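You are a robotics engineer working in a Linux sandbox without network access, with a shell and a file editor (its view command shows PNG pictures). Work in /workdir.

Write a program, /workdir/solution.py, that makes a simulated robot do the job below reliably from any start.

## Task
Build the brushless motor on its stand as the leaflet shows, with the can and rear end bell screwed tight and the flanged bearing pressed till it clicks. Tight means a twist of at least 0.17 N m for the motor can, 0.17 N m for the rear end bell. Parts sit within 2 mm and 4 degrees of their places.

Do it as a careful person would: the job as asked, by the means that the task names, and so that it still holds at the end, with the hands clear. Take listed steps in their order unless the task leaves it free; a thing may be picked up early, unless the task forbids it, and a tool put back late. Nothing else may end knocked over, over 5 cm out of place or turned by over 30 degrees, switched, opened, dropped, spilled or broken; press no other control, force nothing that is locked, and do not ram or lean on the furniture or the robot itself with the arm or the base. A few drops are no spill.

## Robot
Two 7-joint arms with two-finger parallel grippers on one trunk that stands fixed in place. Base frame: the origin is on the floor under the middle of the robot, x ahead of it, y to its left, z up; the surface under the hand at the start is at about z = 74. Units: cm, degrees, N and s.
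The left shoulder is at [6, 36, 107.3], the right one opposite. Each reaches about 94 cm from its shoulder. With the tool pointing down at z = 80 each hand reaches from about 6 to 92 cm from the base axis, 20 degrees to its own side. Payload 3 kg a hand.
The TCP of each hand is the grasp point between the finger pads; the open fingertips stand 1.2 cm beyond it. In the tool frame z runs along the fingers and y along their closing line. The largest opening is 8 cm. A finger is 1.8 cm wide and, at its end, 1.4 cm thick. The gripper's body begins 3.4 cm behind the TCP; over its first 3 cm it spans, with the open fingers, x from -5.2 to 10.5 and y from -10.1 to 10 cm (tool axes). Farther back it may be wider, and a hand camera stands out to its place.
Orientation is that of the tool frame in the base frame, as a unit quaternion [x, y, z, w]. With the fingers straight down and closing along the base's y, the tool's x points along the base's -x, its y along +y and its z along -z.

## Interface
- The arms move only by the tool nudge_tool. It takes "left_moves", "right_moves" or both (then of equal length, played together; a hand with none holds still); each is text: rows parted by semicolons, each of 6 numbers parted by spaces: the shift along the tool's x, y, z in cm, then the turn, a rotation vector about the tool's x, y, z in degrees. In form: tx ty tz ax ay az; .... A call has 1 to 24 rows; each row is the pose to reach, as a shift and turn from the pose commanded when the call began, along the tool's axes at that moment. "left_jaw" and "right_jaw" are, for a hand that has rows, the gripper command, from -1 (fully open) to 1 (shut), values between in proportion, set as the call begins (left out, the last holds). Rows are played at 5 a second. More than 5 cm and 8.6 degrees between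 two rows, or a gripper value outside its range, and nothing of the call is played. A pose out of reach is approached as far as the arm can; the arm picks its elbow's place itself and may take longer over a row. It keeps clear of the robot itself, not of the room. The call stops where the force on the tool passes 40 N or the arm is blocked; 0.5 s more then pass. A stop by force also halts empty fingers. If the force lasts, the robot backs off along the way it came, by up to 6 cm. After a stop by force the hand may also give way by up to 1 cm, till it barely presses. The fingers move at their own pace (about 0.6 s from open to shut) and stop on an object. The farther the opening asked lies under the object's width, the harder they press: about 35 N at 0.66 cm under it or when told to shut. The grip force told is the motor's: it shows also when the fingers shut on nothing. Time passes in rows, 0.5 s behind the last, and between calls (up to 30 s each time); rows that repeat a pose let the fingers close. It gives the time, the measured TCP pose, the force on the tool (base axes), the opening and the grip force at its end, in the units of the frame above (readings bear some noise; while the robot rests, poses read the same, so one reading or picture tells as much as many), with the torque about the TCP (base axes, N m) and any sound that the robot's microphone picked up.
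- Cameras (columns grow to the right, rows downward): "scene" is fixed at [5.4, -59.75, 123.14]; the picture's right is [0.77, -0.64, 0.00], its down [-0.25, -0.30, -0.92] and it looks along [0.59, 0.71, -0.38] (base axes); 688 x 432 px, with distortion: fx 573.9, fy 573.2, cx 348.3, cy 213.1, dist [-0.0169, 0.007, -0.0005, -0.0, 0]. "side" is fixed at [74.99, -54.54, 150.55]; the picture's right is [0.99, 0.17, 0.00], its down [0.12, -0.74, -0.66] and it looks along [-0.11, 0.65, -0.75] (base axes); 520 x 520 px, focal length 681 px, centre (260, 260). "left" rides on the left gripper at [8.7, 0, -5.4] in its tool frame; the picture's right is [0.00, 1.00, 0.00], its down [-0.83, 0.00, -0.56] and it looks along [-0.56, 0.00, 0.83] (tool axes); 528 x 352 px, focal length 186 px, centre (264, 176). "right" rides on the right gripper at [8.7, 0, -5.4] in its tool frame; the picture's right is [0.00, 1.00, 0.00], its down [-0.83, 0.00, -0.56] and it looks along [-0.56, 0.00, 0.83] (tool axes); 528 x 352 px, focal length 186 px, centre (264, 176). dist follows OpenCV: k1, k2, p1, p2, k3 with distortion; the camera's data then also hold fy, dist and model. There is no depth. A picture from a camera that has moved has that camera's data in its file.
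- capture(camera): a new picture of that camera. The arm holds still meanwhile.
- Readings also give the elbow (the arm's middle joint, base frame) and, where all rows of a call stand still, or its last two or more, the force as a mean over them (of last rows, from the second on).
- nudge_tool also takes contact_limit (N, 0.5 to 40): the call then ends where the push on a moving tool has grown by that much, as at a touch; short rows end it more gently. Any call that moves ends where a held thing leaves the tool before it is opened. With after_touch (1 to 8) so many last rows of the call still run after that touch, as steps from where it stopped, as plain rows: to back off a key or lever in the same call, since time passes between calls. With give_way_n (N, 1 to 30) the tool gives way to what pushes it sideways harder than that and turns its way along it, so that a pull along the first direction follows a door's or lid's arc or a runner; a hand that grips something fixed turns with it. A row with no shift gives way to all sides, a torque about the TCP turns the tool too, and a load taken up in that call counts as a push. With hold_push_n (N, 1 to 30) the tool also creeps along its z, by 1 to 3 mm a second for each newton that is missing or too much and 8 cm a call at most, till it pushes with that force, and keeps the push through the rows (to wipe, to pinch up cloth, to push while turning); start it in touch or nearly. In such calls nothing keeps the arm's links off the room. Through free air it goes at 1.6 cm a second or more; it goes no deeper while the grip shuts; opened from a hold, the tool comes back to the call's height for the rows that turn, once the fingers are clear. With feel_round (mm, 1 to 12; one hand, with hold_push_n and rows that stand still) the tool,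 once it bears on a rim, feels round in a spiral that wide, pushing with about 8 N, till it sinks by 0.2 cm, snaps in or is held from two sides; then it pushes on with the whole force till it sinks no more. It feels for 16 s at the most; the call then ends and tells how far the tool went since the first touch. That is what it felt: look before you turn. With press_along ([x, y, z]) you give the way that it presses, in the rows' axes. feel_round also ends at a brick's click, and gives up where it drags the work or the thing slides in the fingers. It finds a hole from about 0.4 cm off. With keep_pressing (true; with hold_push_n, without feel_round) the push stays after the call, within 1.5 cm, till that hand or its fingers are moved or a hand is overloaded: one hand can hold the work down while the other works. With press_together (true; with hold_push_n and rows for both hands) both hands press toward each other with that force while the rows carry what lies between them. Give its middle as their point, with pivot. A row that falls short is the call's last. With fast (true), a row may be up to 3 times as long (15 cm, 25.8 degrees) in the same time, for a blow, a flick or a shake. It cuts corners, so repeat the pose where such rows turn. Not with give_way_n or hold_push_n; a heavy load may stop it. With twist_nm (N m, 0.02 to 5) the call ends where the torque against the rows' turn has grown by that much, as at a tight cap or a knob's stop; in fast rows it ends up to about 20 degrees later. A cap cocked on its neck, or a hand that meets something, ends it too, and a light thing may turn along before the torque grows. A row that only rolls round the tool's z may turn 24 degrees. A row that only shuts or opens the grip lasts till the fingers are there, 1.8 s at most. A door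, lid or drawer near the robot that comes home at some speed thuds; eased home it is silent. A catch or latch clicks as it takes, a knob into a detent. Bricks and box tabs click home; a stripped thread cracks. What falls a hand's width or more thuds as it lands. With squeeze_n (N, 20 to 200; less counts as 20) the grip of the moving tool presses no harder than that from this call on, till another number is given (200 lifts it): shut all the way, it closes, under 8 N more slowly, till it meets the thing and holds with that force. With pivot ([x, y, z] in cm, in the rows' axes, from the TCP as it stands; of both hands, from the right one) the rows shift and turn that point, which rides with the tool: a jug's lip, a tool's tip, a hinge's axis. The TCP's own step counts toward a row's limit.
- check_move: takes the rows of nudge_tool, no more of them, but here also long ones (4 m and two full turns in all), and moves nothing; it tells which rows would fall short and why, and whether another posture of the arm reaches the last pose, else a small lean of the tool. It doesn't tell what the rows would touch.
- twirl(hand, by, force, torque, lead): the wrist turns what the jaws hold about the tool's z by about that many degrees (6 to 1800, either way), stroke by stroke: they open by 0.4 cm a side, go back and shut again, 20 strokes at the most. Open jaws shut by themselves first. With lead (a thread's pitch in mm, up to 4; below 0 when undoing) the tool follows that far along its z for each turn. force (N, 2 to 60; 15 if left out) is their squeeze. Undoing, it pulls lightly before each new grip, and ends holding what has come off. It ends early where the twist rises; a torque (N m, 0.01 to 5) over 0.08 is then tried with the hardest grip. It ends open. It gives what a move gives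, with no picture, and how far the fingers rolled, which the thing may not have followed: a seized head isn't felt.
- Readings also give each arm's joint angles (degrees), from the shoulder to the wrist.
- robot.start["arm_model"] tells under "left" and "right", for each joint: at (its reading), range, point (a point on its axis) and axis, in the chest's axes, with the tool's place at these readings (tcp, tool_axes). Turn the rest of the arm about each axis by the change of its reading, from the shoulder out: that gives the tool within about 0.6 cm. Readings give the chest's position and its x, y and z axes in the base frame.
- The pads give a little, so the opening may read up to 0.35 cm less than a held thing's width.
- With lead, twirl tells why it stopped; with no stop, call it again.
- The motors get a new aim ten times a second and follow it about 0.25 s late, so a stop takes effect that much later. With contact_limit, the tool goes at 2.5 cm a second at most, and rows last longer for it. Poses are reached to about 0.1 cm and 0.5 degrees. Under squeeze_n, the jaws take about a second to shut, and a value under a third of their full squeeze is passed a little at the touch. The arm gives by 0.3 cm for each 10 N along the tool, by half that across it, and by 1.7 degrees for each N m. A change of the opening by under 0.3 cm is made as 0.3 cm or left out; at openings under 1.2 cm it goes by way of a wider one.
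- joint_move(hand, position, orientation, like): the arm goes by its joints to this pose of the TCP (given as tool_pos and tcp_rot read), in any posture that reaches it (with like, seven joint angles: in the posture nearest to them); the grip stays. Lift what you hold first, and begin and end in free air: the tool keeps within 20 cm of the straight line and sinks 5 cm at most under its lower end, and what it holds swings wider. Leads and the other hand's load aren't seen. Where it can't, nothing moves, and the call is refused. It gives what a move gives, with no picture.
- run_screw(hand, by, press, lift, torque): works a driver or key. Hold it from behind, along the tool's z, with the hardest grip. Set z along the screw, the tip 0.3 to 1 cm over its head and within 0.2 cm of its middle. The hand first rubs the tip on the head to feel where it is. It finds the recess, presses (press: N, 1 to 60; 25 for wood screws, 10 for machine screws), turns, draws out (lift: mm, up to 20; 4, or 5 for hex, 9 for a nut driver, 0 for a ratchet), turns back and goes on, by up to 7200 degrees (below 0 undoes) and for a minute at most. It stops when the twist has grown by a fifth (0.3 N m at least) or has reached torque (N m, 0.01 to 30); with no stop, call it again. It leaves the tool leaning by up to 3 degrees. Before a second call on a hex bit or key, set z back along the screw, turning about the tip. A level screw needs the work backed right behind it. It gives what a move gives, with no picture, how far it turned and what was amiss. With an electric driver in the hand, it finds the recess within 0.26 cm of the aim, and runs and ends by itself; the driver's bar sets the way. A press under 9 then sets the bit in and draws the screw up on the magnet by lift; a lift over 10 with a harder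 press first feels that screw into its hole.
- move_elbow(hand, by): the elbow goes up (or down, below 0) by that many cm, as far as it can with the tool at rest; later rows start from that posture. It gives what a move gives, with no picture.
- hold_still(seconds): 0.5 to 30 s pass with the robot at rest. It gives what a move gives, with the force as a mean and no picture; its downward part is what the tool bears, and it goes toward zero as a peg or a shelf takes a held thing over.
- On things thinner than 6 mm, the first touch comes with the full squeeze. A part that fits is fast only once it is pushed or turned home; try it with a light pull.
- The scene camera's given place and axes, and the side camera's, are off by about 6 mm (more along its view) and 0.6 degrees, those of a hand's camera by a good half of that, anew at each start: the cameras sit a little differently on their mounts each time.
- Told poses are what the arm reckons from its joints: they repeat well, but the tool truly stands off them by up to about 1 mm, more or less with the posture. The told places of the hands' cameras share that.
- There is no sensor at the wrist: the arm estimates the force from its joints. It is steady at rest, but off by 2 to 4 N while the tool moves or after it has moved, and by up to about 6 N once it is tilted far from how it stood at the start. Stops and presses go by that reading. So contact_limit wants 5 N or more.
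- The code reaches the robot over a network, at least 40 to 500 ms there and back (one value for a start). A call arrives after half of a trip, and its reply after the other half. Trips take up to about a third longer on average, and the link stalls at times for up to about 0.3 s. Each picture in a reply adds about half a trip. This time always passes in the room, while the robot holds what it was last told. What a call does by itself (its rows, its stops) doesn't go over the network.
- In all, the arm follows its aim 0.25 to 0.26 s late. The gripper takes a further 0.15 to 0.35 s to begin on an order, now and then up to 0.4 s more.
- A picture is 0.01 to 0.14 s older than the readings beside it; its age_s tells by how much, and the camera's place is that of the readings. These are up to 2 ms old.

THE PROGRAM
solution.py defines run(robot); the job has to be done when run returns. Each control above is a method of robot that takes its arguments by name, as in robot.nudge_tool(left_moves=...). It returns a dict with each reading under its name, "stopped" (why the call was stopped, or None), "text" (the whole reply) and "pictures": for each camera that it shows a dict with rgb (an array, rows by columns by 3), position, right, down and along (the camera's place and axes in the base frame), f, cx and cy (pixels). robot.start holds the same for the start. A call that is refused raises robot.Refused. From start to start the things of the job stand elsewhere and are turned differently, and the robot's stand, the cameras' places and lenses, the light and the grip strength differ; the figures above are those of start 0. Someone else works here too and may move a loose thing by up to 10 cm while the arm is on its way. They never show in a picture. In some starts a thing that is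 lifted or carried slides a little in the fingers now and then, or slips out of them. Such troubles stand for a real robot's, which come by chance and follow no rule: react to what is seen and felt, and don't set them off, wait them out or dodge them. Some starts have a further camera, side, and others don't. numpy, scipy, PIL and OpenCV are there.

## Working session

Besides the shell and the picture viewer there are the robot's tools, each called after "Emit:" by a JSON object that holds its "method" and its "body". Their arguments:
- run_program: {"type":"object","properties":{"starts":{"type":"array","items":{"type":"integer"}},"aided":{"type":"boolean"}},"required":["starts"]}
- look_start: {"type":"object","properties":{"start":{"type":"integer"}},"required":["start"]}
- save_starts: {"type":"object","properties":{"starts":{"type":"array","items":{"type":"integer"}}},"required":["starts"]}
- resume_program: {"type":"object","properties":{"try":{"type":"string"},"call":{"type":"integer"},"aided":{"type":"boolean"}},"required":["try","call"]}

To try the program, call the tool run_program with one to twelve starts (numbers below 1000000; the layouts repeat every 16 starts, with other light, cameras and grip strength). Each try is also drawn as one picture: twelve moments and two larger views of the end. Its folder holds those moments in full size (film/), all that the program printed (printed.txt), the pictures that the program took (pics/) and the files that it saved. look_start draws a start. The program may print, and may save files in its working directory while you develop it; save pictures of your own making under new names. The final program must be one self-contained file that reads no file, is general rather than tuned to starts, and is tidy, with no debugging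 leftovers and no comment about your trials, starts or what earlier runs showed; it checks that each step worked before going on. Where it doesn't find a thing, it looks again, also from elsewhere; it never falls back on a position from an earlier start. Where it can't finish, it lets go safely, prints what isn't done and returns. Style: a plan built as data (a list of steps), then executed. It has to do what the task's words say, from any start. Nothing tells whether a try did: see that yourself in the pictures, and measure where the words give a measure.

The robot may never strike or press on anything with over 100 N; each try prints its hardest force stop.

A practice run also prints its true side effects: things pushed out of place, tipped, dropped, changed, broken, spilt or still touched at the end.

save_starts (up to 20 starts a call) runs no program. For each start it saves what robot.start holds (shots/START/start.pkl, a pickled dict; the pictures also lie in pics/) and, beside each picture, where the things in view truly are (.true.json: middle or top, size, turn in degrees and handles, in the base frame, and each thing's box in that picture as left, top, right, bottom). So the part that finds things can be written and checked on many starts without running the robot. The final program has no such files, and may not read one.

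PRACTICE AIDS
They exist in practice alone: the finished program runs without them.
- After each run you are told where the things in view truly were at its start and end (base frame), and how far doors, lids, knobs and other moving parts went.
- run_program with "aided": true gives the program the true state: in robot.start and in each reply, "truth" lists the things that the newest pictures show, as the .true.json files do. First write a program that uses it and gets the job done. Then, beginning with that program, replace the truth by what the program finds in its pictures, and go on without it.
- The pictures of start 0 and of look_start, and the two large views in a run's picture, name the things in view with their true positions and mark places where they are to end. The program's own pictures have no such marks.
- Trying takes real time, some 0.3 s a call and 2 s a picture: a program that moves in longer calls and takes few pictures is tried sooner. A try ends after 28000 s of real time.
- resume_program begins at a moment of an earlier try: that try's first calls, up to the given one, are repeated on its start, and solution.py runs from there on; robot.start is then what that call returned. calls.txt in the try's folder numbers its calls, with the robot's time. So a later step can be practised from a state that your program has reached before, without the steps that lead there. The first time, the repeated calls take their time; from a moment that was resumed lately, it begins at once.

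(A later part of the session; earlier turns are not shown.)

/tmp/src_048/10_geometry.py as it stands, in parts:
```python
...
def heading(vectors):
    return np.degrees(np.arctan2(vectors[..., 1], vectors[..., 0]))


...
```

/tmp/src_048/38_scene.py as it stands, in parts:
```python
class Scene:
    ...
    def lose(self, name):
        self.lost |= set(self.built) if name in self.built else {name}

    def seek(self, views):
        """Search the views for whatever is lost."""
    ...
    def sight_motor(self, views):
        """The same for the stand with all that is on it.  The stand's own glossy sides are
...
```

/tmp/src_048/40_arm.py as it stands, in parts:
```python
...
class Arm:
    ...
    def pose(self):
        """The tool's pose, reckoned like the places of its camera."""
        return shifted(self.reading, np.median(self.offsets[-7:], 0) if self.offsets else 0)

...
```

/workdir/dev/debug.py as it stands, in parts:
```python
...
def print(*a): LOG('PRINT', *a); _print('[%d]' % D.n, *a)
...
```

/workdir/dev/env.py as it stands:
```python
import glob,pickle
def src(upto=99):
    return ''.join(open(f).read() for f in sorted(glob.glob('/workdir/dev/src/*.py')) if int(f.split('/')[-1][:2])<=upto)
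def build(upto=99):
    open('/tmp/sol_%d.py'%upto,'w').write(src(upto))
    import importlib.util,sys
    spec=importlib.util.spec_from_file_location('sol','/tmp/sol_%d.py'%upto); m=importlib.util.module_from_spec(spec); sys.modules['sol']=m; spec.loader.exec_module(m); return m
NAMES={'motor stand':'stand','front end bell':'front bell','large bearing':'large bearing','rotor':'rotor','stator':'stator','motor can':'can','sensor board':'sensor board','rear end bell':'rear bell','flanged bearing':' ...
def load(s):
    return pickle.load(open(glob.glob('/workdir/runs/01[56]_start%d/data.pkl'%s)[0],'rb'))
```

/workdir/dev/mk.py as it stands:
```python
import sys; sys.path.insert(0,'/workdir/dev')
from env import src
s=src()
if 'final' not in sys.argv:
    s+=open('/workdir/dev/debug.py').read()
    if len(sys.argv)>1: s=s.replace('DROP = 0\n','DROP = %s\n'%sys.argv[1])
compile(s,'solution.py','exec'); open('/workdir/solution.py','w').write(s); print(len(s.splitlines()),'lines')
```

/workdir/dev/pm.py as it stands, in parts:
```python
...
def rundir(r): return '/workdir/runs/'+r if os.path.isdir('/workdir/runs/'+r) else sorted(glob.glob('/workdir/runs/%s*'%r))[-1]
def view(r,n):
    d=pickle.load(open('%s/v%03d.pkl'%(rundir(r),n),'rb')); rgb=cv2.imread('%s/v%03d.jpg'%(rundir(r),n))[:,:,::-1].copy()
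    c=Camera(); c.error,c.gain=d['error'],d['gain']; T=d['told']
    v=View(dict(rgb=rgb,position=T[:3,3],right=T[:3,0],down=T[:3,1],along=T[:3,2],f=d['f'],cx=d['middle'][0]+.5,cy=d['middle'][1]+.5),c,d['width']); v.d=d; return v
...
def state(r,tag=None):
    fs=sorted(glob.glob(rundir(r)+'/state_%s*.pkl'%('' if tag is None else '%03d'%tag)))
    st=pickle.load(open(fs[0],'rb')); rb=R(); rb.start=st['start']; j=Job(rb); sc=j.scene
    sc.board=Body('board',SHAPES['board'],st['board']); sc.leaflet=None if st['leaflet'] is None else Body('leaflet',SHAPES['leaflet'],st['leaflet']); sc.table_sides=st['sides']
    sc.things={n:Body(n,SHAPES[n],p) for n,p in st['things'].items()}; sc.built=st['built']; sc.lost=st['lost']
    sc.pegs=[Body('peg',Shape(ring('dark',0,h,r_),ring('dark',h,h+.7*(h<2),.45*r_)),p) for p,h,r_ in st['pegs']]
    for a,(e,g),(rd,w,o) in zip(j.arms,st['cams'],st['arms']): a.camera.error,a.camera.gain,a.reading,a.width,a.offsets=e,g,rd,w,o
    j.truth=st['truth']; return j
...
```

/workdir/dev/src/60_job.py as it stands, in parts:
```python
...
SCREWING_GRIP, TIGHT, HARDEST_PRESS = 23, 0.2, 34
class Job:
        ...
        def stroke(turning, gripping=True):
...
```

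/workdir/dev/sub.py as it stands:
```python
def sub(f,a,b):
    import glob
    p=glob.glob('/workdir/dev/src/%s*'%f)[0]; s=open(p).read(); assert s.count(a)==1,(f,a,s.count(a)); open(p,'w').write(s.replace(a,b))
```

```bash
cd /workdir/dev && cat src/38_scene.py
```

```text
class Scene:
    """Where everything is, as far as the pictures have shown."""

    def __init__(self):
        self.table = Body("table", SHAPES["table"], frame((60, 0, TABLE_LEVEL)))
        self.board = self.leaflet = self.table_sides = None
        self.pegs, self.things, self.built = [], {}, ["stand"]
        self.lost, self.held = set(MARKS), set()
        self.mistakes = {name: [] for name in MARKS}

    @property
    def motor(self):
        """The stand and what has been built on it."""
        return [self.things[name] for name in self.built]

    def bodies(self, *but):
        fixed = [body for body in (self.table, self.board, self.leaflet) if body]
        return fixed + self.pegs + [body for name, body in self.things.items()
                                    if name not in (*self.lost, *self.held, *but)]

    def obstacles(self):
        """All bodies but those in the hands, the lost ones too where they were last seen."""
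        return self.bodies() + [body for name, body in self.things.items() if name in self.lost]

    def map_out(self, views):
        """Calibrate the cameras on the board, and find the table's sides and the leaflet."""
        for camera in dict.fromkeys(view.camera for view in views):
            colours = [view.colour_at(placed(self.board.pose, grid(range(-12, 13), range(-19, 20), [0])))
                       for view in views if view.camera is camera]
            camera.gain = np.float32(BOARD_COLOUR / np.mean(colours, 0))
        fit(views, [([self.board], BOARD_DOUBT)], [self.table], reaches=(10, 8, 6, 4, 3, 2), calibrate=True)
        evidence = Evidence(views)
        self.table_sides, self.leaflet = evidence.table_sides(), find_leaflet(evidence, self.board)

    def calibrate(self, views):
        free = [([body], [0.3, 0.3, 0.1] + [0.01 if abs(body.axis[2]) > 0.9999 else 4] * 2 + [4])
                for name, body in self.things.items() if name not in self.lost]
        fit(views, [([self.board], BOARD_DOUBT)] + free, self.bodies(), reaches=(3, 2, 1.5), calibrate=True)

    def check(self, views, *but):
        """Count as lost what the views should show plainly and do not."""
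        for name, body in self.things.items():
            near = [view for view in views if np.linalg.norm(view.eye - body.centre) < 20 + 4 * body.shape.extent]
            if near and name not in (*but, *self.lost, *self.held, *self.built[1:]):
                trial = body.copy()
                fit(near, [([trial], [0.15] * 3 + [1] * 3)], self.bodies(name), reaches=(3, 2))
                share, length = agreement(near, trial, self.bodies(name))
                if (share < 0.65 * LEAST_AGREEMENT and length > 40
                        and Evidence(near).score(pattern_of(body.shape), body.pose[None])[0] < 0):
                    self.lose(name)

    def lose(self, name):
        self.lost |= set(self.built) if name in self.built else {name}

    def seek(self, views):
        """Search the views for whatever is lost."""
        evidence = Evidence(views)
        evidence.confine(self.table_sides)
        for body in self.bodies():
            if body.shape.extent < 10:
                evidence.discount(body)
        for name in [name for name in MARKS if name in self.lost and name not in self.built[1:]]:
            if self.leaflet:
                (evidence.screen if name in VIVID else evidence.explain)(self.leaflet)
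            shape = self.motor_shape() if name == "stand" and self.built[1:] else SHAPES[name]
            body = find(evidence, name, shape, self.bodies(), self.hints(name), self.mistakes[name])
            if body:
                evidence.explain(*self.enter(body))

    def motor_shape(self):
        """The stand with what has been built on it, as one thing."""
        heights = [body.centre[2] - self.things["stand"].centre[2] for body in self.motor]
        return Shape(*(replace(solid, low=solid.low + height, high=solid.high + height)
                       for body, height in zip(self.motor, heights) for solid in body.shape.solids))

    def hints(self, name):
        """Where a thing was last seen, and where a part may have come down if it fell over the motor."""
        hints = [self.things[name].pose] if name in self.things else []
        if PARTS[name].onto in set(self.built) - self.lost:
            hints += [shifted(self.seat(name, frame()), height * UP) for height in np.linspace(0, PARTS[name].entry, 3)]
        return hints

    def enter(self, body):
        """Note where a thing was found; gives it, with what it bears or stands on."""
        group = self.motor if body.name == "stand" and "stand" in self.things else [self.things.setdefault(body.name, body)]
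        if body.name == "stand" and body.pose[:3, 0] @ group[0].pose[:3, 0] < 0:
            body.pose = body.pose @ frame(rotation=spun(180))
        carry(group, body.pose)
        self.lost -= {member.name for member in group}
        holds, height, radius = PEGS.get(body.name, (None,) * 3)
        if height and body.axis[2] > 0.99 and abs(body.foot - BOARD_LEVEL - holds) < 0.2:
            peg = Shape(ring("dark", 0, height, radius), ring("dark", height, height + 0.7 * bool(holds), 0.45 * radius))
            self.pegs.append(Body("peg", peg, frame((*body.centre[:2], BOARD_LEVEL))))
            return group + self.pegs[-1:]
        return group

    def sight(self, views, name):
        """Refine a loose thing's pose from close by; whether the newest view has it there."""
        body, others, found = self.things[name], self.bodies(name), []
        for guise in guises(name, body.pose):
            trial = Body(name, body.shape, guise)
            refine(views, trial, others, doubt=0.2, reaches=(6, 4, 2, 1.5))
            share, length = agreement(views[-1:], trial, others)
            if share > LEAST_AGREEMENT * (1 if len(views) == 1 else 0.7) and length > 15:
                handicap = 0.07 * (guise is not body.pose) + 0.12 * (trial.axis[2] < body.axis[2] - 1)
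                share, length = agreement(views, trial, others)
                found.append(((share - handicap - 0.4) * (length if name in FLAT else 1), trial.pose))
        if found:
            body.pose = best_of(found, -np.inf)
        return bool(found) and not Evidence(views).lacks_seal(body)

    def sight_motor(self, views):
        """The same for the stand with all that is on it.  The stand's own glossy sides are
        too vague for this, so it goes by the parts, or at first by the stand's bore."""
        stand, *parts = motor = self.motor
        level = min(np.array([TABLE_LEVEL, BOARD_LEVEL]) - stand.shape.bottom - stand.centre[2], key=abs) * UP
        marks = [mark.copy() for mark in parts] or [Body("bore", SHAPES["bore"], stand.pose)]
        first, others = marks[0].pose, self.bodies(*self.built[1:])
        carry(marks, shifted(first, level))
        fit(views, [(marks, [0.3, 0.3, 0.05, 0.01, 0.01, 0.01])], others, reaches=(6, 4, 2, 1.5))
        shares, lengths = np.transpose([agreement(views[-1:], mark, others + marks) for mark in marks])
        there = shares @ lengths >= (0.35 if parts else 0.22) * lengths.sum() or lengths.sum() < 12
        if there:
            carry(motor, shifted(stand.pose, marks[0].centre - first[:3, 3]))
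        return there

    def seat(self, name, near):
        """The upright pose of a part in its seat that is turned most like another pose."""
        stand, part = self.things["stand"], PARTS[name]
        rotation = uprighted(near)[:3, :3]
        if name in KEYED:
            rotation = spun(wrapped(heading(stand.pose[:3, 0]) - heading(rotation[:, 0]), 180)) @ rotation
        return frame((*self.things[part.onto].centre[:2], stand.centre[2] + part.seat), rotation)

    def near_seat(self, name, shift=0.9, tilt=30, spin=10):
        body = self.things[name]
        if name in REVERSIBLE and body.axis[2] < 0:
            body.pose = body.pose @ frame(rotation=turn(180 * X))
        miss = twist_between(self.seat(name, body.pose), body.pose)
        return np.linalg.norm(miss[:3]) < shift and np.linalg.norm(miss[3:5]) < tilt and abs(miss[5]) < spin

    def sight_seated(self, views, name):
        """Whether a part that has just been let go sits in its place; if so, it counts as built in."""
        body, found = self.things[name], []
        miss = inverse(self.seat(name, body.pose)) @ body.pose
        self.lost.discard(name)
        if not self.sight_motor(views):
            self.lose("stand")
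        seat = self.seat(name, body.pose)
        shift, tilt = (0.15, 4) if name == "large bearing" else (0.1, 2)
        for start, handicap in ((seat, 0), (seat @ miss, 0.1)):
            body.pose = start
            fit(views, [([body], [shift] * 3 + [tilt, tilt, 2])], self.bodies(), reaches=(4, 3, 2, 1.5))
            found.append((agreement(views, body, self.bodies())[0] - handicap, body.pose))
        share, body.pose = ranked(found)[0]
        if share < LEAST_AGREEMENT or Evidence(views).lacks_seal(body):
            self.lose(name)
        elif self.near_seat(name, 0.25 if name in THIN else 0.33, tilt + 2.2, 6):
            body.pose = seat
            self.built.append(name)
        return name in self.built

    def short_of_home(self, name):
        return self.things[name].centre[2] - (self.things["stand"].centre[2] + PARTS[name].seat - PARTS[name].run)

    def sink(self, name, by=FAR):
        """Note that a part has gone deeper, at the most till it is home."""
        self.things[name].pose = shifted(self.things[name].pose, -min(by, self.short_of_home(name)) * UP)
```

```bash
cd /workdir/dev && cat src/35_search.py; cat pm.py
```

```text
# ---------------------------------------------------------------- finding things

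class Evidence:
    """What some views say for each material, where nothing known is in the way."""
    coarse = 4

    def __init__(self, views):
        self.views = views
        self.likeness = [view.likeness() for view in views]
        columns, rows = (np.arange(0, size, self.coarse) + self.coarse / 2 for size in views[0].size)
        self.pixels, self.rows = grid(rows, columns)[:, ::-1], len(rows)
        self.clear_to = [self._map(view.cast(self.pixels, view.hand)[0]) for view in views]
        self.random = np.random.default_rng(0)
        self.xs, self.ys = (np.arange(low, high, 0.4) for low, high in WORK_AREA)

    def _map(self, values):
        return cv2.erode(np.float32(values).reshape(self.rows, -1), np.ones((2, 2)))

    def explain(self, *bodies):
        """Take the pixels of known bodies out of the count."""
        for view, clear_to in zip(self.views, self.clear_to):
            clear_to *= self._map(view.cast(self.pixels, bodies)[0] == FAR)

    def screen(self, body):
        """Take what lies behind a body out of the count."""
        for view, clear_to in zip(self.views, self.clear_to):
            np.minimum(clear_to, self._map(view.cast(self.pixels, [body])[0]), out=clear_to)

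    def discount(self, body):
        """The same, and what has its colours where it is; something else may still lie on it."""
        for view, clear_to, likeness in zip(self.views, self.clear_to, self.likeness):
            depth = self._map(view.cast(self.pixels, [body])[0])
            np.minimum(clear_to, depth + 0.3, out=clear_to)
            rows, columns = np.nonzero(np.kron(depth < FAR, np.ones((self.coarse, self.coarse), bool)))
            there = likeness[:, rows, columns]
            likeness[:, rows, columns] = there * (there[body.shape.materials].max(0) < 0.25)

    def confine(self, sides):
        """Take the pixels that look past the sides of the table out of the count."""
        for view, clear_to in zip(self.views, self.clear_to):
            ground = view.ground(self.pixels, TABLE_LEVEL)[:, :2]
            clear_to *= self._map((ground @ sides[:, :2].T + sides[:, 2]).max(1) < -0.7)

    def table_sides(self):
        bare = cv2.erode(np.uint8(self.share("table", TABLE_LEVEL, 0.8) > 0.6), np.ones((5, 5)))
        return ConvexHull(grid(self.xs, self.ys)[bare.ravel() > 0]).equations - (0, 0, 0.8)

    def sample(self, number, points, *paints):
        """Where one view sees these points, and how well they match each of the paints there."""
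        view = self.views[number]
        pixels, depth = view.project(points)
        column, row = np.moveaxis(np.clip(pixels.round(), 0, view.size - 1).astype(int), -1, 0)
        clear_to = self.clear_to[number][row // self.coarse, column // self.coarse]
        seen = np.float32(view.within(pixels) & (depth > 2) & (depth < clear_to))
        return seen, *(self.likeness[number][paint, row, column] * seen for paint in paints)

    def share(self, material, height, size):
        """A map of how much of a material the views see round each place on a level."""
        cells = grid(self.xs, self.ys, [height])
        seen, match = np.sum([self.sample(number, cells, MATERIALS.index(material))
                              for number in range(len(self.views))], 0).reshape(2, len(self.xs), -1)
        return cv2.GaussianBlur(match, (0, 0), size / 0.4) / (cv2.GaussianBlur(seen, (0, 0), size / 0.4) + 0.3)

    def spots(self, materials, height, size, count):
        """The places on a level where all of these materials show best."""
        share = np.prod([self.share(material, height, size) for material in materials], 0)
        peaks = np.argwhere((share == cv2.dilate(share, np.ones((7, 7)))) & (share > 0.08 ** len(materials)))
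        peaks = peaks[np.argsort(-share[tuple(peaks.T)])[:count]]
        return np.c_[self.xs[peaks[:, 0]], self.ys[peaks[:, 1]], np.full(len(peaks), height)]

    def score(self, pattern, poses, halo=0):
        """For each pose, how much of the pattern looks right, less what looks like the bare
        work top, and less what looks the same a halo's width beyond its outline."""
        skin, normals, paint = pattern
        points, normals = placed(poses, skin), normals @ np.swapaxes(poses[:, :3, :3], 1, 2)
        total = np.zeros(len(poses))
        for number, view in enumerate(self.views):
            sight = unit(view.eye - points)
            facing = (sight * normals).sum(-1)
            _, match, bare = self.sample(number, points, paint, MATERIALS.index("other"))
            total += ((match - bare * (1 - match)) * np.maximum(facing, 0)).mean(1)
            if halo:
                beyond = points + halo * unit(normals - facing[..., None] * sight)
                total -= 0.5 * (self.sample(number, beyond, paint)[1] * (np.abs(facing) < 0.35)).mean(1)
        return total

    def lacks_seal(self, body):
        """Whether a bearing's coloured seal fails to show; its edges alone would fit many a bore."""
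        if body.name not in BEARINGS:
            return False
        paint = MATERIALS.index(MARKS[body.name][0])
        seal = body.shape.paint == paint
        points, normals = placed(body.pose, body.shape.skin[seal]), body.shape.normals[seal] @ body.pose[:3, :3].T
        seen, match = sum(np.array(self.sample(number, points, paint)) @ (unit(view.eye - points) * normals).sum(1).clip(0)
                          for number, view in enumerate(self.views))
        return match < 0.12 * seen

    def climb(self, pattern, pose, spread, halo=0, count=48, rounds=7):
        """The best score and pose near a guess, by sampling ever closer round the best."""
        mean, spread = np.zeros(6), np.array(spread, float)
        for _ in range(rounds):
            twists = mean + spread * self.random.normal(size=(count, 6))
            twists[0] = mean
            poses = frame(pose[:3, 3] + twists[:, :3], turn(twists[:, 3:]) @ pose[:3, :3])
            scores = self.score(pattern, poses, halo)
            best = np.argsort(-scores)[:count // 6]
            mean, spread = twists[best].mean(0), 0.5 * (spread + twists[best].std(0))
        return scores[best[0]], poses[best[0]]


@functools.cache
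def pattern_of(shape):
    some = np.random.default_rng(0).permutation(len(shape.skin))[:200]
    return shape.skin[some], shape.normals[some], shape.paint[some]


def halo_of(shape):
    return 0.3 + 0.15 * shape.radius


def flat_pattern(**patches):
    points = np.concatenate(list(patches.values()))
    paint = np.repeat([MATERIALS.index(name) for name in patches], [len(patch) for patch in patches.values()])
    return points, np.tile(UP, (len(points), 1)), paint


def ranked(found):
    return sorted(found, key=lambda pair: -pair[0])


def best_of(found, least):
    score, pose = max(found, key=lambda pair: pair[0], default=(0, None))
    return pose if score > least else None


def find_board(views):
    evidence, shape = Evidence(views), SHAPES["board"]
    pattern = flat_pattern(board=shape.skin[shape.paint == MATERIALS.index("board")][::3])
    pose = best_of((evidence.climb(pattern, frame(spot, spun(yaw)), (3, 3, 0, 0, 0, 15), rounds=12)
                    for spot in evidence.spots(["board"], BOARD_LEVEL, 9, 2) for yaw in (0, 90)), 0.15)
    return None if pose is None else Body("board", shape, pose)


def find_leaflet(evidence, board):
    """The leaflet is paper that leans back from a strip of bare table beyond the board."""
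    lean = frame(rotation=turn(LEAFLET_LEAN * Y))
    pattern = flat_pattern(
        paper=placed(lean, grid([0], np.arange(-20.5, 21), [0.5, 1.5, 3])),
        table=np.r_[grid([-0.5, -1.5], np.arange(-22.5, 23), [0]), grid([0.5, 1.5, 3], [-23, -22, 22, 23], [0])])
    guesses = board.centre * (1, 1, 0) + grid([18, 24], [-12, 0, 12], [TABLE_LEVEL])
    pose = best_of((evidence.climb(pattern, frame(guess), (3, 6, 0, 0, 0, 4), 0, 90, 10) for guess in guesses), 0.2)
    return None if pose is None else Body("leaflet", SHAPES["leaflet"], pose @ lean)


def resting_poses(name):
    """Ways in which a thing can rest: its rotations, and the height of its middle."""
    shape = SHAPES[name]
    ways = [(spun(np.arange(0, 180, 15) if name in KEYED else [0]), 0.2 - shape.bottom)]
    if name not in ("stand", "sensor board"):
        ways.append((spun(np.arange(0, 360, 20)) @ turn(90 * Y), shape.radius - 0.3))
    if name in BEARINGS:
        ways.append((spun([0]), PEGS[name][0] - shape.bottom))
    return ways


def guises(name, pose):
    """A pose, and those that its edges tell from it better than its colours do."""
    ends = [0] if name in ("stand", "flanged bearing", *REVERSIBLE) else [0, 180]
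    spins = [0, 45, 90, 135] if name in KEYED else [0]
    return [pose] + [pose @ frame(rotation=turn(end * X) @ spun(spin)) for end in ends for spin in spins if end or spin]


def refine(views, body, others, doubt=0.3, reaches=(4, 3, 2, 1.5)):
    """Fit a resting body to the pictures.  One that is nearly upright is taken to be so,
    and one that is nearly level with the table, the board or a peg to stand on it."""
    fit(views, [([body], [doubt] * 3 + [8] * 3)], others, reaches=reaches)
    upright = UP * np.sign(body.axis[2])
    vague = 15 if body.name == "stand" else 20 / body.shape.extent ** 2 * (body.foot < BOARD_LEVEL + 1.5) + 3
    if angle_between(body.axis, upright) < vague:
        body.pose = frame(body.centre, turn(swing(body.axis, upright)) @ body.pose[:3, :3])
        levels = np.array([TABLE_LEVEL, BOARD_LEVEL, BOARD_LEVEL + PEGS.get(body.name, (0,))[0]])
        drop = min(body.foot - levels, key=abs)
        standing = abs(drop) < 0.4
        body.pose = shifted(body.pose, -drop * standing * UP)
        fit(views, [([body], [0.3, 0.3, 0.025 if standing else 0.2, 0.01, 0.01, 4])], others, reaches=(3, 2, 1.5))


def could_rest(body, others, slack):
    """Whether a body is neither in the air nor sunk into something."""
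    hull = placed(body.pose, body.shape.hull)
    gap = min(other.gap(hull).min() for other in others)
    return -slack < gap < 0.9 + slack


def plausibility(body):
    """Things seldom lie upside down, and flat ones hardly ever stand on their rims."""
    if abs(body.axis[2]) < 0.7:
        return 1 if body.name in LONG else 0.05
    return 1 if body.axis[2] > 0 or body.name in REVERSIBLE else 0.3


def first_guesses(evidence, name, shape):
    """The resting poses in which a thing's colours match best."""
    guesses = []
    for rotations, height in resting_poses(name):
        rated = []
        for spot in evidence.spots(MARKS[name], BOARD_LEVEL + height, 0.6 * shape.radius, 30):
            poses = frame(spot, rotations)
            scores = evidence.score(pattern_of(shape), poses, halo_of(shape))
            rated.append((scores.max(), poses[scores.argmax()]))
        guesses += [pose for _, pose in ranked(rated)[:7]]
    return guesses


def likely_poses(evidence, shape, guesses, others, tilt):
    """The few poses near the guesses that the colours speak for most, with their scores."""
    spread, likely = (0.4 + 0.15 * shape.radius,) * 2 + (0.35, tilt, tilt, 20), []
    for score, pose in ranked(evidence.climb(pattern_of(shape), guess, spread, halo_of(shape)) for guess in guesses):
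        known = any(np.abs(pose - other)[:3, 2:].max() < 0.3 for _, other in likely)
        if not known and could_rest(Body("guess", shape, pose), others, 1.0):
            likely.append((score, pose))
    return [(max(score, 0.1), pose) for score, pose in likely[:3] if score > 0.6 * likely[0][0] - 0.2]


def find(evidence, name, shape, others, hints, mistakes):
    """Search the views for a thing; None unless its colours and its edges are both there.
    It takes more to believe in a place where it was looked for in vain from close by."""
    guesses, found, plain = [*hints, *first_guesses(evidence, name, shape)], [], False
    for tilt in (0, 8):
        for score, pose in likely_poses(evidence, shape, guesses, others, tilt):
            views = [view for view in evidence.views if view.within(view.project(pose[:3, 3])[0], -30)]
            least = LEAST_AGREEMENT + 0.06 * min(3, sum(np.linalg.norm(place - pose[:3, 3]) < 1.5 for place in mistakes))
            least -= min(0.45 * score, 0.15) * (name in BEARINGS)
            for guise in guises(name, pose) if views else ():
                body = Body(name, shape, guise)
                refine(views, body, others)
                share, length = agreement(views, body, others)
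                if share > least and length > 15 and could_rest(body, others, 0.5) and not evidence.lacks_seal(body):
                    found.append((plausibility(body) * score * length * (share - least) ** 3, body))
                    plain |= share > least + 0.3
        if plain or name == "stand":
            break
    return best_of(found, 0)
"""post-mortem helpers"""
from env import *
S=build(89); globals().update({k:v for k,v in vars(S).items() if k[:2]!="__"})
import sys,time,os
np.set_printoptions(precision=2,suppress=True,linewidth=200)
def rundir(r): return '/workdir/runs/'+r if os.path.isdir('/workdir/runs/'+r) else sorted(glob.glob('/workdir/runs/%s*'%r))[-1]
def view(r,n):
    d=pickle.load(open('%s/v%03d.pkl'%(rundir(r),n),'rb')); rgb=cv2.imread('%s/v%03d.jpg'%(rundir(r),n))[:,:,::-1].copy()
    c=Camera(); c.error,c.gain=d['error'],d['gain']; T=d['told']
    v=View(dict(rgb=rgb,position=T[:3,3],right=T[:3,0],down=T[:3,1],along=T[:3,2],f=d['f'],cx=d['middle'][0]+.5,cy=d['middle'][1]+.5),c,d['width']); v.d=d; return v
class R: pass
def state(r,tag=None):
    fs=sorted(glob.glob(rundir(r)+'/state_%s*.pkl'%('' if tag is None else '%03d'%tag)))
    st=pickle.load(open(fs[0],'rb')); rb=R(); rb.start=st['start']; j=Job(rb); sc=j.scene
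    sc.board=Body('board',SHAPES['board'],st['board']); sc.leaflet=None if st['leaflet'] is None else Body('leaflet',SHAPES['leaflet'],st['leaflet']); sc.table_sides=st['sides']
    sc.things={n:Body(n,SHAPES[n],p) for n,p in st['things'].items()}; sc.built=st['built']; sc.lost=st['lost']
    sc.pegs=[Body('peg',Shape(ring('dark',0,h,r_),ring('dark',h,h+.7*(h<2),.45*r_)),p) for p,h,r_ in st['pegs']]
    for a,(e,g),(rd,w,o) in zip(j.arms,st['cams'],st['arms']): a.camera.error,a.camera.gain,a.reading,a.width,a.offsets=e,g,rd,w,o
    j.truth=st['truth']; return j
def at(j,v):
    for n,p in v.d['things'].items():
        j.scene.things.setdefault(n,Body(n,SHAPES[n],p)).pose=p
def overlay(v,bodies,others,around=None,half=70,zoom=3):
    c=v.project(around if around is not None else bodies[0].centre)[0].round().astype(int) if bodies or around is not None else np.array([264,176])
    x0,y0=np.clip(c-half,0,v.size-2*half)
    im=cv2.resize(v.rgb[y0:y0+2*half,x0:x0+2*half,::-1].copy(),None,fx=zoom,fy=zoom,interpolation=cv2.INTER_CUBIC)
    for b in bodies:
        pts,_,off,ln,cl=v.edge_offsets(b,others,2)
        for p,o,k in zip(v.project(pts)[0] if len(pts) else [],off,cl):
            q=((p-(x0,y0)+.5)*zoom).astype(int); cv2.circle(im,tuple(int(x) for x in q),1,(0,255,0) if abs(o)<1 and k>.3 else (0,0,255),-1)
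    return im
def sheet(ims,cols=3):
    while len(ims)%cols: ims.append(np.zeros_like(ims[0]))
    cv2.imwrite('/workdir/v/a.png',np.vstack([np.hstack(ims[i:i+cols]) for i in range(0,len(ims),cols)]))
```

```bash
cd /workdir/dev && cat src/30_vision.py; sed -n 1,135p src/20_things.py
```

```text
# ---------------------------------------------------------------- pictures

MOUNT = frame((8.655, 0, -5.29), turn(-34.26 * Y) @ turn(90 * UP))
LEAST_AGREEMENT = 0.3
BOARD_DOUBT = (1, 1, 0.05, 0.05, 0.05, 3)
CHROMA = np.array([[1, 0, -1], np.array([-1, 2, -1]) / np.sqrt(3)])


def ramp(values, start, width):
    return np.clip(0.5 + (values - start) / width, 0, 1)


def contrast(first, second):
    """The colour direction in which one material exceeds another, stronger for the pale ones."""
    def tint(material):
        hue, latitude = COLOURS[material][:2]
        direction = np.array([np.cos(np.radians(hue)), np.sin(np.radians(hue))]) @ CHROMA / np.sqrt(2)
        return direction * (latitude < 180) * (1.6 if material in PALE else 1)
    if {first, second} == {"gold", "shaded gold"}:
        return np.full(3, 0.25 if first == "gold" else -0.25)
    tones = [COLOURS[material][-1] for material in (first, second)]
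    if None in tones:
        return tint(first) * (tones[0] is None) - tint(second) * (tones[1] is None)
    if abs(tones[0] - tones[1]) > 0.6:
        return np.full(3, 0.25 * np.sign(tones[0] - tones[1])) + tint(first) * (first in PALE) - tint(second) * (second in PALE)
    return tint(first) - tint(second)


CONTRAST = np.array([[contrast(first, second) for second in MATERIALS] for first in MATERIALS])


class Camera:
    """What has been learned about a hand camera: how far off its mount it sits, and its white balance."""
    doubt = (0.25, 0.25, 0.6, 0.3, 0.3, 0.3)

    def __init__(self):
        self.error = np.zeros(6)
        self.gain = np.ones(3, np.float32)


def camera_pose(picture):
    axes = np.stack([picture["right"], picture["down"], picture["along"]], 1)
    return frame(picture["position"], Rotation.from_matrix(axes).as_matrix())


class View:
    """One picture of a hand camera; its own error is that of the arm's reckoning."""
    doubt = (0.025, 0.025, 0.025, 0.04, 0.04, 0.04)

    def __init__(self, picture, camera, opening, load=None):
        self.camera, self.rgb = camera, picture["rgb"]
        self.told = camera_pose(picture)
        self.tool = self.told @ inverse(MOUNT)
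        self.focal, self.middle = picture["f"], np.array([picture["cx"], picture["cy"]]) - 0.5
        self.size = np.array(self.rgb.shape[1::-1])
        self.pads, self.fingers = (Body("hand", shape, self.tool) for shape in finger_shapes(opening))
        self.load = load and load.copy()
        self.hand = [self.pads, self.fingers] + ([self.load] if load else [])
        self.error = np.zeros(6)
        self.update()

    def update(self):
        """Take in what has been learned about the camera's place."""
        truly = twisted(self.told, self.error)
        self.pads.pose = self.fingers.pose = truly @ inverse(MOUNT)
        self.pose = twisted(truly, self.camera.error)
        self.eye = self.pose[:3, 3]

    def project(self, points):
        local = (points - self.eye) @ self.pose[:3, :3]
        depth = local[..., 2]
        return self.middle + self.focal * local[..., :2] / np.maximum(depth, 0.1)[..., None], depth

    def rays(self, pixels):
        return np.c_[(pixels - self.middle) / self.focal, np.ones(len(pixels))] @ self.pose[:3, :3].T

    def ground(self, pixels, height):
        rays = self.rays(pixels)
        return self.eye + rays * ((height - self.eye[2]) / np.minimum(rays[:, 2], -1e-3))[:, None]

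    def within(self, pixels, margin=0):
        return ((pixels >= margin) & (pixels <= self.size - 1 - margin)).all(-1)

    def cast(self, pixels, bodies):
        """Depth, material and number of the body that each pixel would show."""
        rays = self.rays(pixels)
        depth, material, owner = np.full(len(rays), FAR), np.zeros(len(rays), int), np.full(len(rays), -1)
        for number, body in enumerate(bodies):
            miss = np.linalg.norm(np.cross(unit(rays), body.centre - self.eye), axis=1)
            near = np.flatnonzero(miss < body.shape.extent)
            if len(near):
                axes = body.pose[:3, :3]
                hit, paint = body.shape.cast((self.eye - body.centre) @ axes, rays[near] @ axes)
                front = hit < depth[near]
                depth[near[front]], material[near[front]], owner[near[front]] = hit[front], paint[front], number
        return depth, material, owner

    def colour_at(self, points):
        """The usual colour of those of the points that are in the picture."""
        pixels = self.project(points)[0]
        column, row = np.clip(pixels.round(), 0, self.size - 1)[self.within(pixels)].astype(int).T
        return np.median(self.rgb[row, column], 0)

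    def balance_on_fingers(self):
        """A first white balance, from the grey of the wide open fingers."""
        spots = grid([1.05], [-5.4, -5.25, -5.1, 5.1, 5.25, 5.4], [-3, -2.9, -2.8])
        self.camera.gain = np.float32(FINGER_COLOUR / self.colour_at(placed(self.tool, spots)))

    def likeness(self):
        """How well each pixel matches each material, from 0 to 1: [material, row, column].
        The place of "other" is taken by the bare work top."""
        colour = cv2.GaussianBlur(self.rgb * self.camera.gain, (0, 0), 0.7) + 6
        light = colour.mean(2)
        chroma = colour @ CHROMA.T.astype(np.float32) / (3 * light[..., None])
        saturation, hue = cv2.cartToPolar(chroma[..., 0], chroma[..., 1], angleInDegrees=True)
        maps = {material: (ramp(-np.abs(wrapped(hue - centre)), -latitude, latitude / 2) if latitude < 180 else 1)
                * ramp(saturation, low, abs(low) / 2) * ramp(-saturation, -high, high / 2)
                * ramp(light, dim, dim / 3 + 1) * ramp(-light, -bright, bright / 3)
                for material, (centre, latitude, low, high, dim, bright, _) in COLOURS.items()}
        maps["other"] = np.maximum(maps["table"], maps["board"])
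        maps["dark"] *= 1 - maps["other"]
        return np.array(list(maps.values()), np.float16)

    def edge_offsets(self, body, others, reach):
        """Look for the body's edges within `reach` pixels of where its pose puts them.

        Gives the edge points, how their pixels move with them, how far off the
        picture has them, how much edge each stands for, and how clear it is there.
        """
        points, directions = body.shape.edges((self.eye - body.centre) @ body.pose[:3, :3])
        points, directions = placed(body.pose, points), unit(directions) @ body.pose[:3, :3].T
        pixels, depth = self.project(points)
        tangent = (self.project(points + 0.01 * directions)[0] - pixels) / 0.01
        normal = unit(tangent)[:, ::-1] * (1, -1)
        keep = np.flatnonzero(self.within(pixels, reach + 3) & (depth > 2))
        scene = [body] + [other for other in (*self.hand, *others) if other is not body]
        back, front = (self.cast(pixels[keep] + side * normal[keep], scene) for side in (-0.2, 0.2))
        colour = CONTRAST[back[1], front[1]]
        nearest = np.minimum(back[0], front[0])
        own = np.where(back[0] < front[0], back[2], front[2]) == 0
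        shows = own & (np.abs(nearest - depth[keep]) < 0.45) & colour.any(1)
        if body is not self.pads:
            for side in (-1.5, 1.5):
                hand = self.cast(pixels[keep] + side * normal[keep], self.hand[:2] if body is self.load else self.hand)[0]
                shows &= hand > depth[keep] + 3
        keep, colour = keep[shows], colour[shows]
        if not len(keep):
            return np.zeros((0, 3)), np.zeros((0, 3)), *np.zeros((3, 0))
        points, pixels, depth, normal = points[keep], pixels[keep], depth[keep], normal[keep]

        steps = np.arange(-round(2 * reach) - 4, round(2 * reach) + 5) / 2
        probes = (pixels[:, None] + steps[:, None] * normal[:, None]).astype(np.float32)
        profile = cv2.remap(self.rgb.astype(np.float32), probes, None, cv2.INTER_LINEAR) * self.camera.gain
        level = profile.mean((1, 2)) + 20
        profile = np.einsum("nsc,nc->ns", profile, colour) / level[:, None]
        drop = sum(weight * (profile[:, 3 - k:len(steps) - 3 - k] - profile[:, 3 + k:len(steps) - 3 + k])
                   for k, weight in ((1, 0.4), (2, 0.4), (3, 0.2)))
        steps = steps[3:-3]
        best = 1 + (drop * np.exp(-0.4 * (steps / reach) ** 2))[:, 1:-1].argmax(1)
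        before, peak, after = (drop[np.arange(len(drop)), best + k] for k in (-1, 0, 1))
        offset = steps[best] + np.clip(0.25 * (before - after) / np.minimum(before - 2 * peak + after, -1e-6), -0.5, 0.5)

        slope = np.c_[self.focal * normal, -((pixels - self.middle) * normal).sum(1)] / depth[:, None]
        length = np.minimum(np.linalg.norm(tangent[keep], axis=1) * body.shape.spacing, 2) / 2
        return points, slope @ self.pose[:3, :3].T, offset, length, np.clip(peak / 0.15, 0, 1) ** 2


def fit(views, free, others=(), axes=np.eye(3), reaches=(4, 3, 2, 1.5, 1.5), calibrate=False):
    """Move bodies till their edges lie on those in the pictures.

    `free` pairs each rigid group of bodies with the doubt of its present pose (cm and degrees
    along `axes`).  To calibrate, the cameras' mounts and the views' places are fitted too.
    """
    groups = [group for group, _ in free]
    bodies = [body for group in groups for body in group]
    scene = bodies + [body for body in others if body not in bodies]
    eyes = list(dict.fromkeys(view.camera for view in views)) + list(views) if calibrate else []
    doubt = np.concatenate([doubt for _, doubt in free] + [eye.doubt for eye in eyes])
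    moved = np.concatenate([np.zeros(6 * len(groups))] + [eye.error for eye in eyes])
    for reach in reaches:
        rows, offsets, weights = [], [], []
        for view in views:
            for body in bodies + [view.pads] * calibrate:
                points, slope, offset, length, clear = view.edge_offsets(body, scene, reach)
                row = np.zeros((len(points), len(groups + eyes), 6))
                for number, group in enumerate(groups):
                    if body in group:
                        row[:, number] = motion_rows(points - group[0].centre, slope, axes)
                for number, eye in enumerate(eyes, len(groups)):
                    if eye is view.camera or (eye is view and body is not view.pads):
                        row[:, number] = -motion_rows(points - view.eye, slope, view.pose[:3, :3])
                rows.append(row.reshape(len(points), len(doubt)))
                offsets.append(offset)
                weights.append(length * clear)
        rows, offsets, weights = (np.concatenate(column) for column in (rows, offsets, weights))
        step = np.zeros(len(doubt))
        for _ in range(4):
            weighted = rows.T * (weights / (1 + ((offsets - rows @ step) / (0.3 * reach)) ** 2))
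            step = np.linalg.solve(weighted @ rows + np.diag(doubt ** -2.0), weighted @ offsets - moved / doubt ** 2)
        moved += step
        for group, twist in zip(groups, step.reshape(-1, 6)):
            first = group[0]
            carry(group, frame(first.centre + axes @ twist[:3], turn(axes @ twist[3:]) @ first.pose[:3, :3]))
        for eye, error in zip(eyes, moved.reshape(-1, 6)[len(groups):]):
            eye.error = error.copy()
        for view in views:
            view.update()


def motion_rows(arms, slope, axes):
    """How far edge points move in the picture for a shift along and a turn about the axes."""
    return np.c_[slope @ axes, np.radians(np.cross(arms, slope)) @ axes]


def agreement(views, body, others=()):
    """The share of the body's edges that the pictures bear out, and how much edge they show."""
    found = total = 0
    for view in views:
        _, _, offset, length, clear = view.edge_offsets(body, others, 2)
        found += (length * np.sqrt(clear) * (np.abs(offset) < 1)).sum()
        total += length.sum()
    return found / (total + 1e-9), total


# ---------------------------------------------------------------- the things

# Material: hue and its latitude (degrees), range of saturation and range of brightness after
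# white balance, and for the plain ones a tone (how light they are beside each other).
COLOURS = {
    "other": (0, 180, 1, 2, 0, 300, 0.5),
    "table": (120, 22, 0.05, 0.14, 45, 160, 0),
    "board": (180, 20, 0.045, 0.11, 85, 220, 1),
    "paper": (0, 180, -1, 0.04, 100, 300, 1),
    "steel": (0, 180, -1, 0.05, 65, 300, 0.5),
    "dark": (0, 180, -1, 0.16, 0, 90, -1),
    "black": (0, 180, -1, 0.12, 0, 45, -2),
    "red": (-34, 11, 0.25, 1, 15, 220, None),
    "gold": (16, 12, 0.12, 1, 30, 260, None),
    "shaded gold": (16, 16, 0.12, 1, 15, 260, None),
    "blue": (187, 14, 0.22, 1, 20, 220, None),
    "copper": (-13, 11, 0.15, 1, 25, 220, None),
    "orange": (-9, 14, 0.06, 1, 45, 220, None),
    "green": (107, 16, 0.16, 1, 15, 130, -0.7),
    "teal": (140, 22, 0.035, 1, 45, 220, None),
}
MATERIALS = list(COLOURS)
PALE = ("green", "teal")

SHAPES = {
    "stand": Shape(
        Solid("dark", -1.9, -0.68, (5.64, 4.52, 3.81)),
        Solid("dark", -0.68, 1.3, (FAR, 2.82, 2.47), disc(0.65)),
        Solid("dark", 1.3, 1.85, (FAR, 2.82, 2.47), (FAR, 2.57, 2.17)),
        ring("black", -0.68, 1.29, 0.65, 0.63)),
    "bore": Shape(ring("dark", 1.2, 1.302, 1.4, 0.65), ring("black", -0.68, 1.3, 0.651, 0.62), spacing=0.1),
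    "front bell": Shape(
        Solid("red", -0.8, 0.07, (2.48, FAR, 2.08), disc(0.5)),
        ring("steel", 0.12, 0.72, 2.09, 2.03),
        ring("red", 0.07, 0.37, 2.03, 0.5),
        ring("red", 0.37, 0.8, 2.03, 1.15), spacing=0.2),
    "large bearing": Shape(
        ring("steel", -0.35, 0.35, 1.1, 0.93),
        ring("orange", -0.35, 0.35, 0.93, 0.56),
        ring("steel", -0.35, 0.35, 0.56, 0.39),
        ring("black", -0.34, 0.34, 0.39, 0.38), spacing=0.12),
    "rotor": Shape(
        ring("steel", -5, 4.97, 0.38),
        ring("dark", -1.25, 2.46, 1.12),
        ring("gold", 2.46, 3.81, 0.78), spacing=0.2),
    "stator": Shape(
        ring("dark", -1.8, 1.8, 1.98, 1.27),
        ring("copper", 1.8, 2.2, 1.93, 1.3), ring("copper", 2.2, 2.33, 1.78, 1.38),
        ring("copper", -2.2, -1.8, 1.93, 1.3), ring("copper", -2.33, -2.2, 1.78, 1.38), spacing=0.25),
    "can": Shape(
        ring("blue", -3.15, 2.39, 2.47, 2.15),
        ring("blue", 2.34, 2.39, 2.2, 1.95),
        ring("steel", 2.44, 2.95, 2.03, 1.98),
        ring("blue", 2.39, 3.15, 1.98, 1.29)),
    "sensor board": Shape(
        ring("green", -0.25, -0.08, 1.99, 0.86),
        ring("black", -0.08, 0.24, 1.13, 0.86),
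        ring("dark", 0.24, 0.25, 1.13, 0.86), spacing=0.2),
    "rear bell": Shape(
        ring("gold", -0.87, 0.35, 2.48, 2.1), ring("shaded gold", -0.85, 0.35, 2.1, 2.09),
        ring("shaded gold", 0.33, 0.35, 2.09, 0.45),
        ring("gold", 0.35, 0.61, 2.48, 0.45),
        ring("gold", 0.61, 0.87, 2.48, 0.85), spacing=0.25),
    "flanged bearing": Shape(
        ring("steel", -0.35, 0.35, 0.8, 0.7), ring("steel", 0.2, 0.35, 0.95, 0.8),
        ring("teal", -0.35, 0.35, 0.7, 0.48),
        ring("steel", -0.35, 0.35, 0.48, 0.385),
        ring("black", -0.34, 0.34, 0.385, 0.375), spacing=0.1),
    "board": Shape(Solid("board", -0.02, 0, (24.9, 14, 21)), Solid("dark", -3, -0.02, (24.9, 14, 21)), spacing=1.0),
    "table": Shape(box("table", (-60, 60), (-70, 70), (-3, 0)), spacing=10),
    "resting arm": Shape(box("other", (-28, 28), (-15, 15), (0, 50)), spacing=10),
    "leaflet": Shape(box("paper", (-0.1, 20), (-22, 22), (-0.3, 31)), spacing=3),
}

# The materials that give each thing away, in the order in which they are sought.
MARKS = {
    "can": ["blue"], "front bell": ["red"], "rear bell": ["gold"], "stator": ["copper"],
    "stand": ["dark"], "rotor": ["dark"], "sensor board": ["green"],
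    "large bearing": ["orange", "steel"], "flanged bearing": ["teal", "steel"],
}
VIVID = ("can", "front bell", "rear bell", "stator")
BEARINGS = ("large bearing", "flanged bearing")
THIN = (*BEARINGS, "sensor board")
KEYED = ("stand", "front bell")
REVERSIBLE = ("stator", "large bearing")
FLAT = ("front bell", "sensor board", "rear bell", "flanged bearing")

# The parts that can lie on their sides: their widths, and the heights at which each width can be held.
LONG = {"can": {5.0: (-2.2, 0, 2.2)}, "stator": {4.0: (-1.5, 0, 1.5)}, "rotor": {2.26: (0, 1.2), 0.76: (-4, -3, 4.9)}}

# The board's pegs: how high each holds its part, its own height and its radius.
PEGS = {"large bearing": (0.6, 0.6, 0.75), "flanged bearing": (0.6, 0.6, 0.7),
        "sensor board": (0.9, 0.9, 1.2), "rotor": (0, 2.4, 0.75)}


def opening_for(width):
    return min(width + 1.8, WIDEST)


@dataclass(frozen=True)
class Part:
    """How a part is held and where it goes.  Heights are along its axis, from its middle."""
    width: float        # between the fingers
    squeeze: float
    grip: float         # height of the TCP when it is held end on
    waist: float = 0    # height of the TCP when it is held aslant
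    onto: str = ""      # what centres it
    entry: float = 0    # height over its seat at which it first meets something
    seat: float = 0     # height of its middle over the stand's when it has been set on
    run: float = 0      # how much farther it goes when it is screwed or pressed home
    dip: float = 0      # how much lower the fingers go for a thin part, unless they touch what it lies on

    @property
    def opening(self):
        return opening_for(self.width)


PARTS = {
    "stand": Part(4.95, 60, 1.2),
    "front bell": Part(4.18, 25, 1.45, onto="stand", entry=0.6, seat=2.1),
    "large bearing": Part(2.2, 20, 1.2, onto="front bell", entry=0.4, seat=2.85),
    "rotor": Part(2.26, 30, 2.2, 1.2, onto="large bearing", entry=3.3, seat=4.9),
    "stator": Part(4.0, 30, 1.8, 0.5, onto="rotor", entry=4.5, seat=5.3),
    "can": Part(5.0, 35, 2.05, 1.2, onto="stator", entry=5.2, seat=5.65, run=0.3),
    "sensor board": Part(4.0, 20, 1.15, onto="can", entry=1.4, seat=8.75, dip=0.3),
    "rear bell": Part(5.0, 30, 0.7, onto="can", entry=0.8, seat=9.1, run=0.3),
    "flanged bearing": Part(1.9, 20, 1.2, onto="rear bell", entry=0.4, seat=9.85, run=0.1),
}

TABLE_LEVEL, BOARD_LEVEL = 74.0, 74.8
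WORK_AREA = ((25, 100), (-45, 55))
LEAFLET_LEAN = 30
FINGERTIP, WIDEST = 1.25, 8.0
BOARD_COLOUR, FINGER_COLOUR = (115, 128, 142), (105, 108, 107)
```

```bash
cd /workdir/dev && python - <<'EOF'
from sub import sub
sub('38', '''        self.lost.discard(name)
        if not self.sight_motor(views):
            self.lose("stand")
        seat = self.seat(name, body.pose)
''', '''        self.lost.discard(name)
        motor_shows = self.sight_motor(views)
        seat = self.seat(name, body.pose)
''')
sub('38', '''            self.built.append(name)
        return name in self.built
''', '''            self.built.append(name)
        if not motor_shows and name not in self.built:
            self.lose("stand")
        return name in self.built
''')
sub('60', 'SCREWING_GRIP, TIGHT, HARDEST_PRESS = 23, 0.2, 34', 'SCREWING_GRIP, TIGHT, PLAINLY_TIGHT = 21, 0.2, 0.32\nHARDEST_PRESS = 34')
sub('60', '''        def tight():
            return all(stroke(arm.wring) - stroke(arm.wring, False) > TIGHT for _ in range(2))
''', '''        def torque():
            return stroke(arm.wring) - stroke(arm.wring, False)

        def tight():
            felt = torque()
            return felt > PLAINLY_TIGHT or (felt > TIGHT and torque() > TIGHT)
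''')
sub('60', '''        with that of the same turn with open fingers, and has to be high twice running."""''',
'''        with that of the same turn with open fingers, and taken once more if it leaves a doubt."""''')
EOF
python mk.py; cat > t48.py <<'EOF'
from pm import *
import glob,re
r='051_start48'
j=state(r,209); sc=j.scene
print(sc.built, sc.lost)
ns=sorted(int(f[-7:-4]) for f in glob.glob(rundir(r)+'/v*.pkl'))
groups=[[n for n in ns if a<n<=b] for a,b in ((167,177),(177,192),(192,209),(209,220),(220,235),(235,249),(249,262),(262,280),(280,299))]
for g in groups:
    j=state(r,209); sc=j.scene; sc.lose('stand')
    t=time.time(); sc.seek([view(r,n) for n in g]); print(g, sc.lost, sc.things['stand'].centre, '%.0f'%heading(sc.things['stand'].pose[:3,0]), '%.1fs'%(time.time()-t))
EOF
python t48.py
```

```text
2129 lines
['stand', 'front bell', 'large bearing', 'rotor', 'stator', 'can'] {'large bearing', 'stand', 'rotor', 'stator', 'front bell'}
[170, 172, 175, 177] set() [48.21 -5.7  76.74] 50 8.3s
[179, 182, 184, 187, 190, 192] set() [48.19 -5.69 76.73] 50 4.9s
[194, 197, 200, 203, 206, 209] set() [48.19 -5.68 76.7 ] 48 8.5s
[211, 213, 216, 219] set() [48.24 -5.68 76.73] 51 9.3s
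[221, 224, 227, 230, 232, 235] set() [48.16 -5.73 76.75] 50 10.1s
[238, 240, 242, 244, 247, 249] set() [48.2  -5.73 76.78] 51 4.6s
[251, 253, 256, 261] set() [48.21 -5.66 76.75] 47 5.3s
[263, 266, 268, 271, 273, 278] set() [48.24 -5.65 76.74] 50 11.3s
[281, 283, 285, 287, 290, 294, 296, 299] set() [48.15 -5.66 76.72] 52 8.9s
```

```bash
cd /workdir/dev && python - <<'EOF'
from sub import sub
sub('38', '''            self.built.append(name)
        if not motor_shows and name not in self.built:
            self.lose("stand")
        return name in self.built
''', '''            self.built.append(name)
            self.lost -= set(self.built)
            return True
        if not motor_shows:
            self.lose("stand")
        return False
''')
sub('38', '''        """Whether a part that has just been let go sits in its place; if so, it counts as built in."""''',
'''        """Whether a part that has just been let go sits in its place.  If so, it counts as built in,
        and it shows that the motor is there even though it hides the rest."""''')
EOF
python mk.py; sed -n '/def sight_seated/,/def short_of_home/p' src/38_scene.py
```

```text
2132 lines
    def sight_seated(self, views, name):
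        """Whether a part that has just been let go sits in its place.  If so, it counts as built in,
        and it shows that the motor is there even though it hides the rest."""
        body, found = self.things[name], []
        miss = inverse(self.seat(name, body.pose)) @ body.pose
        self.lost.discard(name)
        motor_shows = self.sight_motor(views)
        seat = self.seat(name, body.pose)
        shift, tilt = (0.15, 4) if name == "large bearing" else (0.1, 2)
        for start, handicap in ((seat, 0), (seat @ miss, 0.1)):
            body.pose = start
            fit(views, [([body], [shift] * 3 + [tilt, tilt, 2])], self.bodies(), reaches=(4, 3, 2, 1.5))
            found.append((agreement(views, body, self.bodies())[0] - handicap, body.pose))
        share, body.pose = ranked(found)[0]
        if share < LEAST_AGREEMENT or Evidence(views).lacks_seal(body):
            self.lose(name)
        elif self.near_seat(name, 0.25 if name in THIN else 0.33, tilt + 2.2, 6):
            body.pose = seat
            self.built.append(name)
            self.lost -= set(self.built)
            return True
        if not motor_shows:
            self.lose("stand")
        return False

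    def short_of_home(self, name):
```

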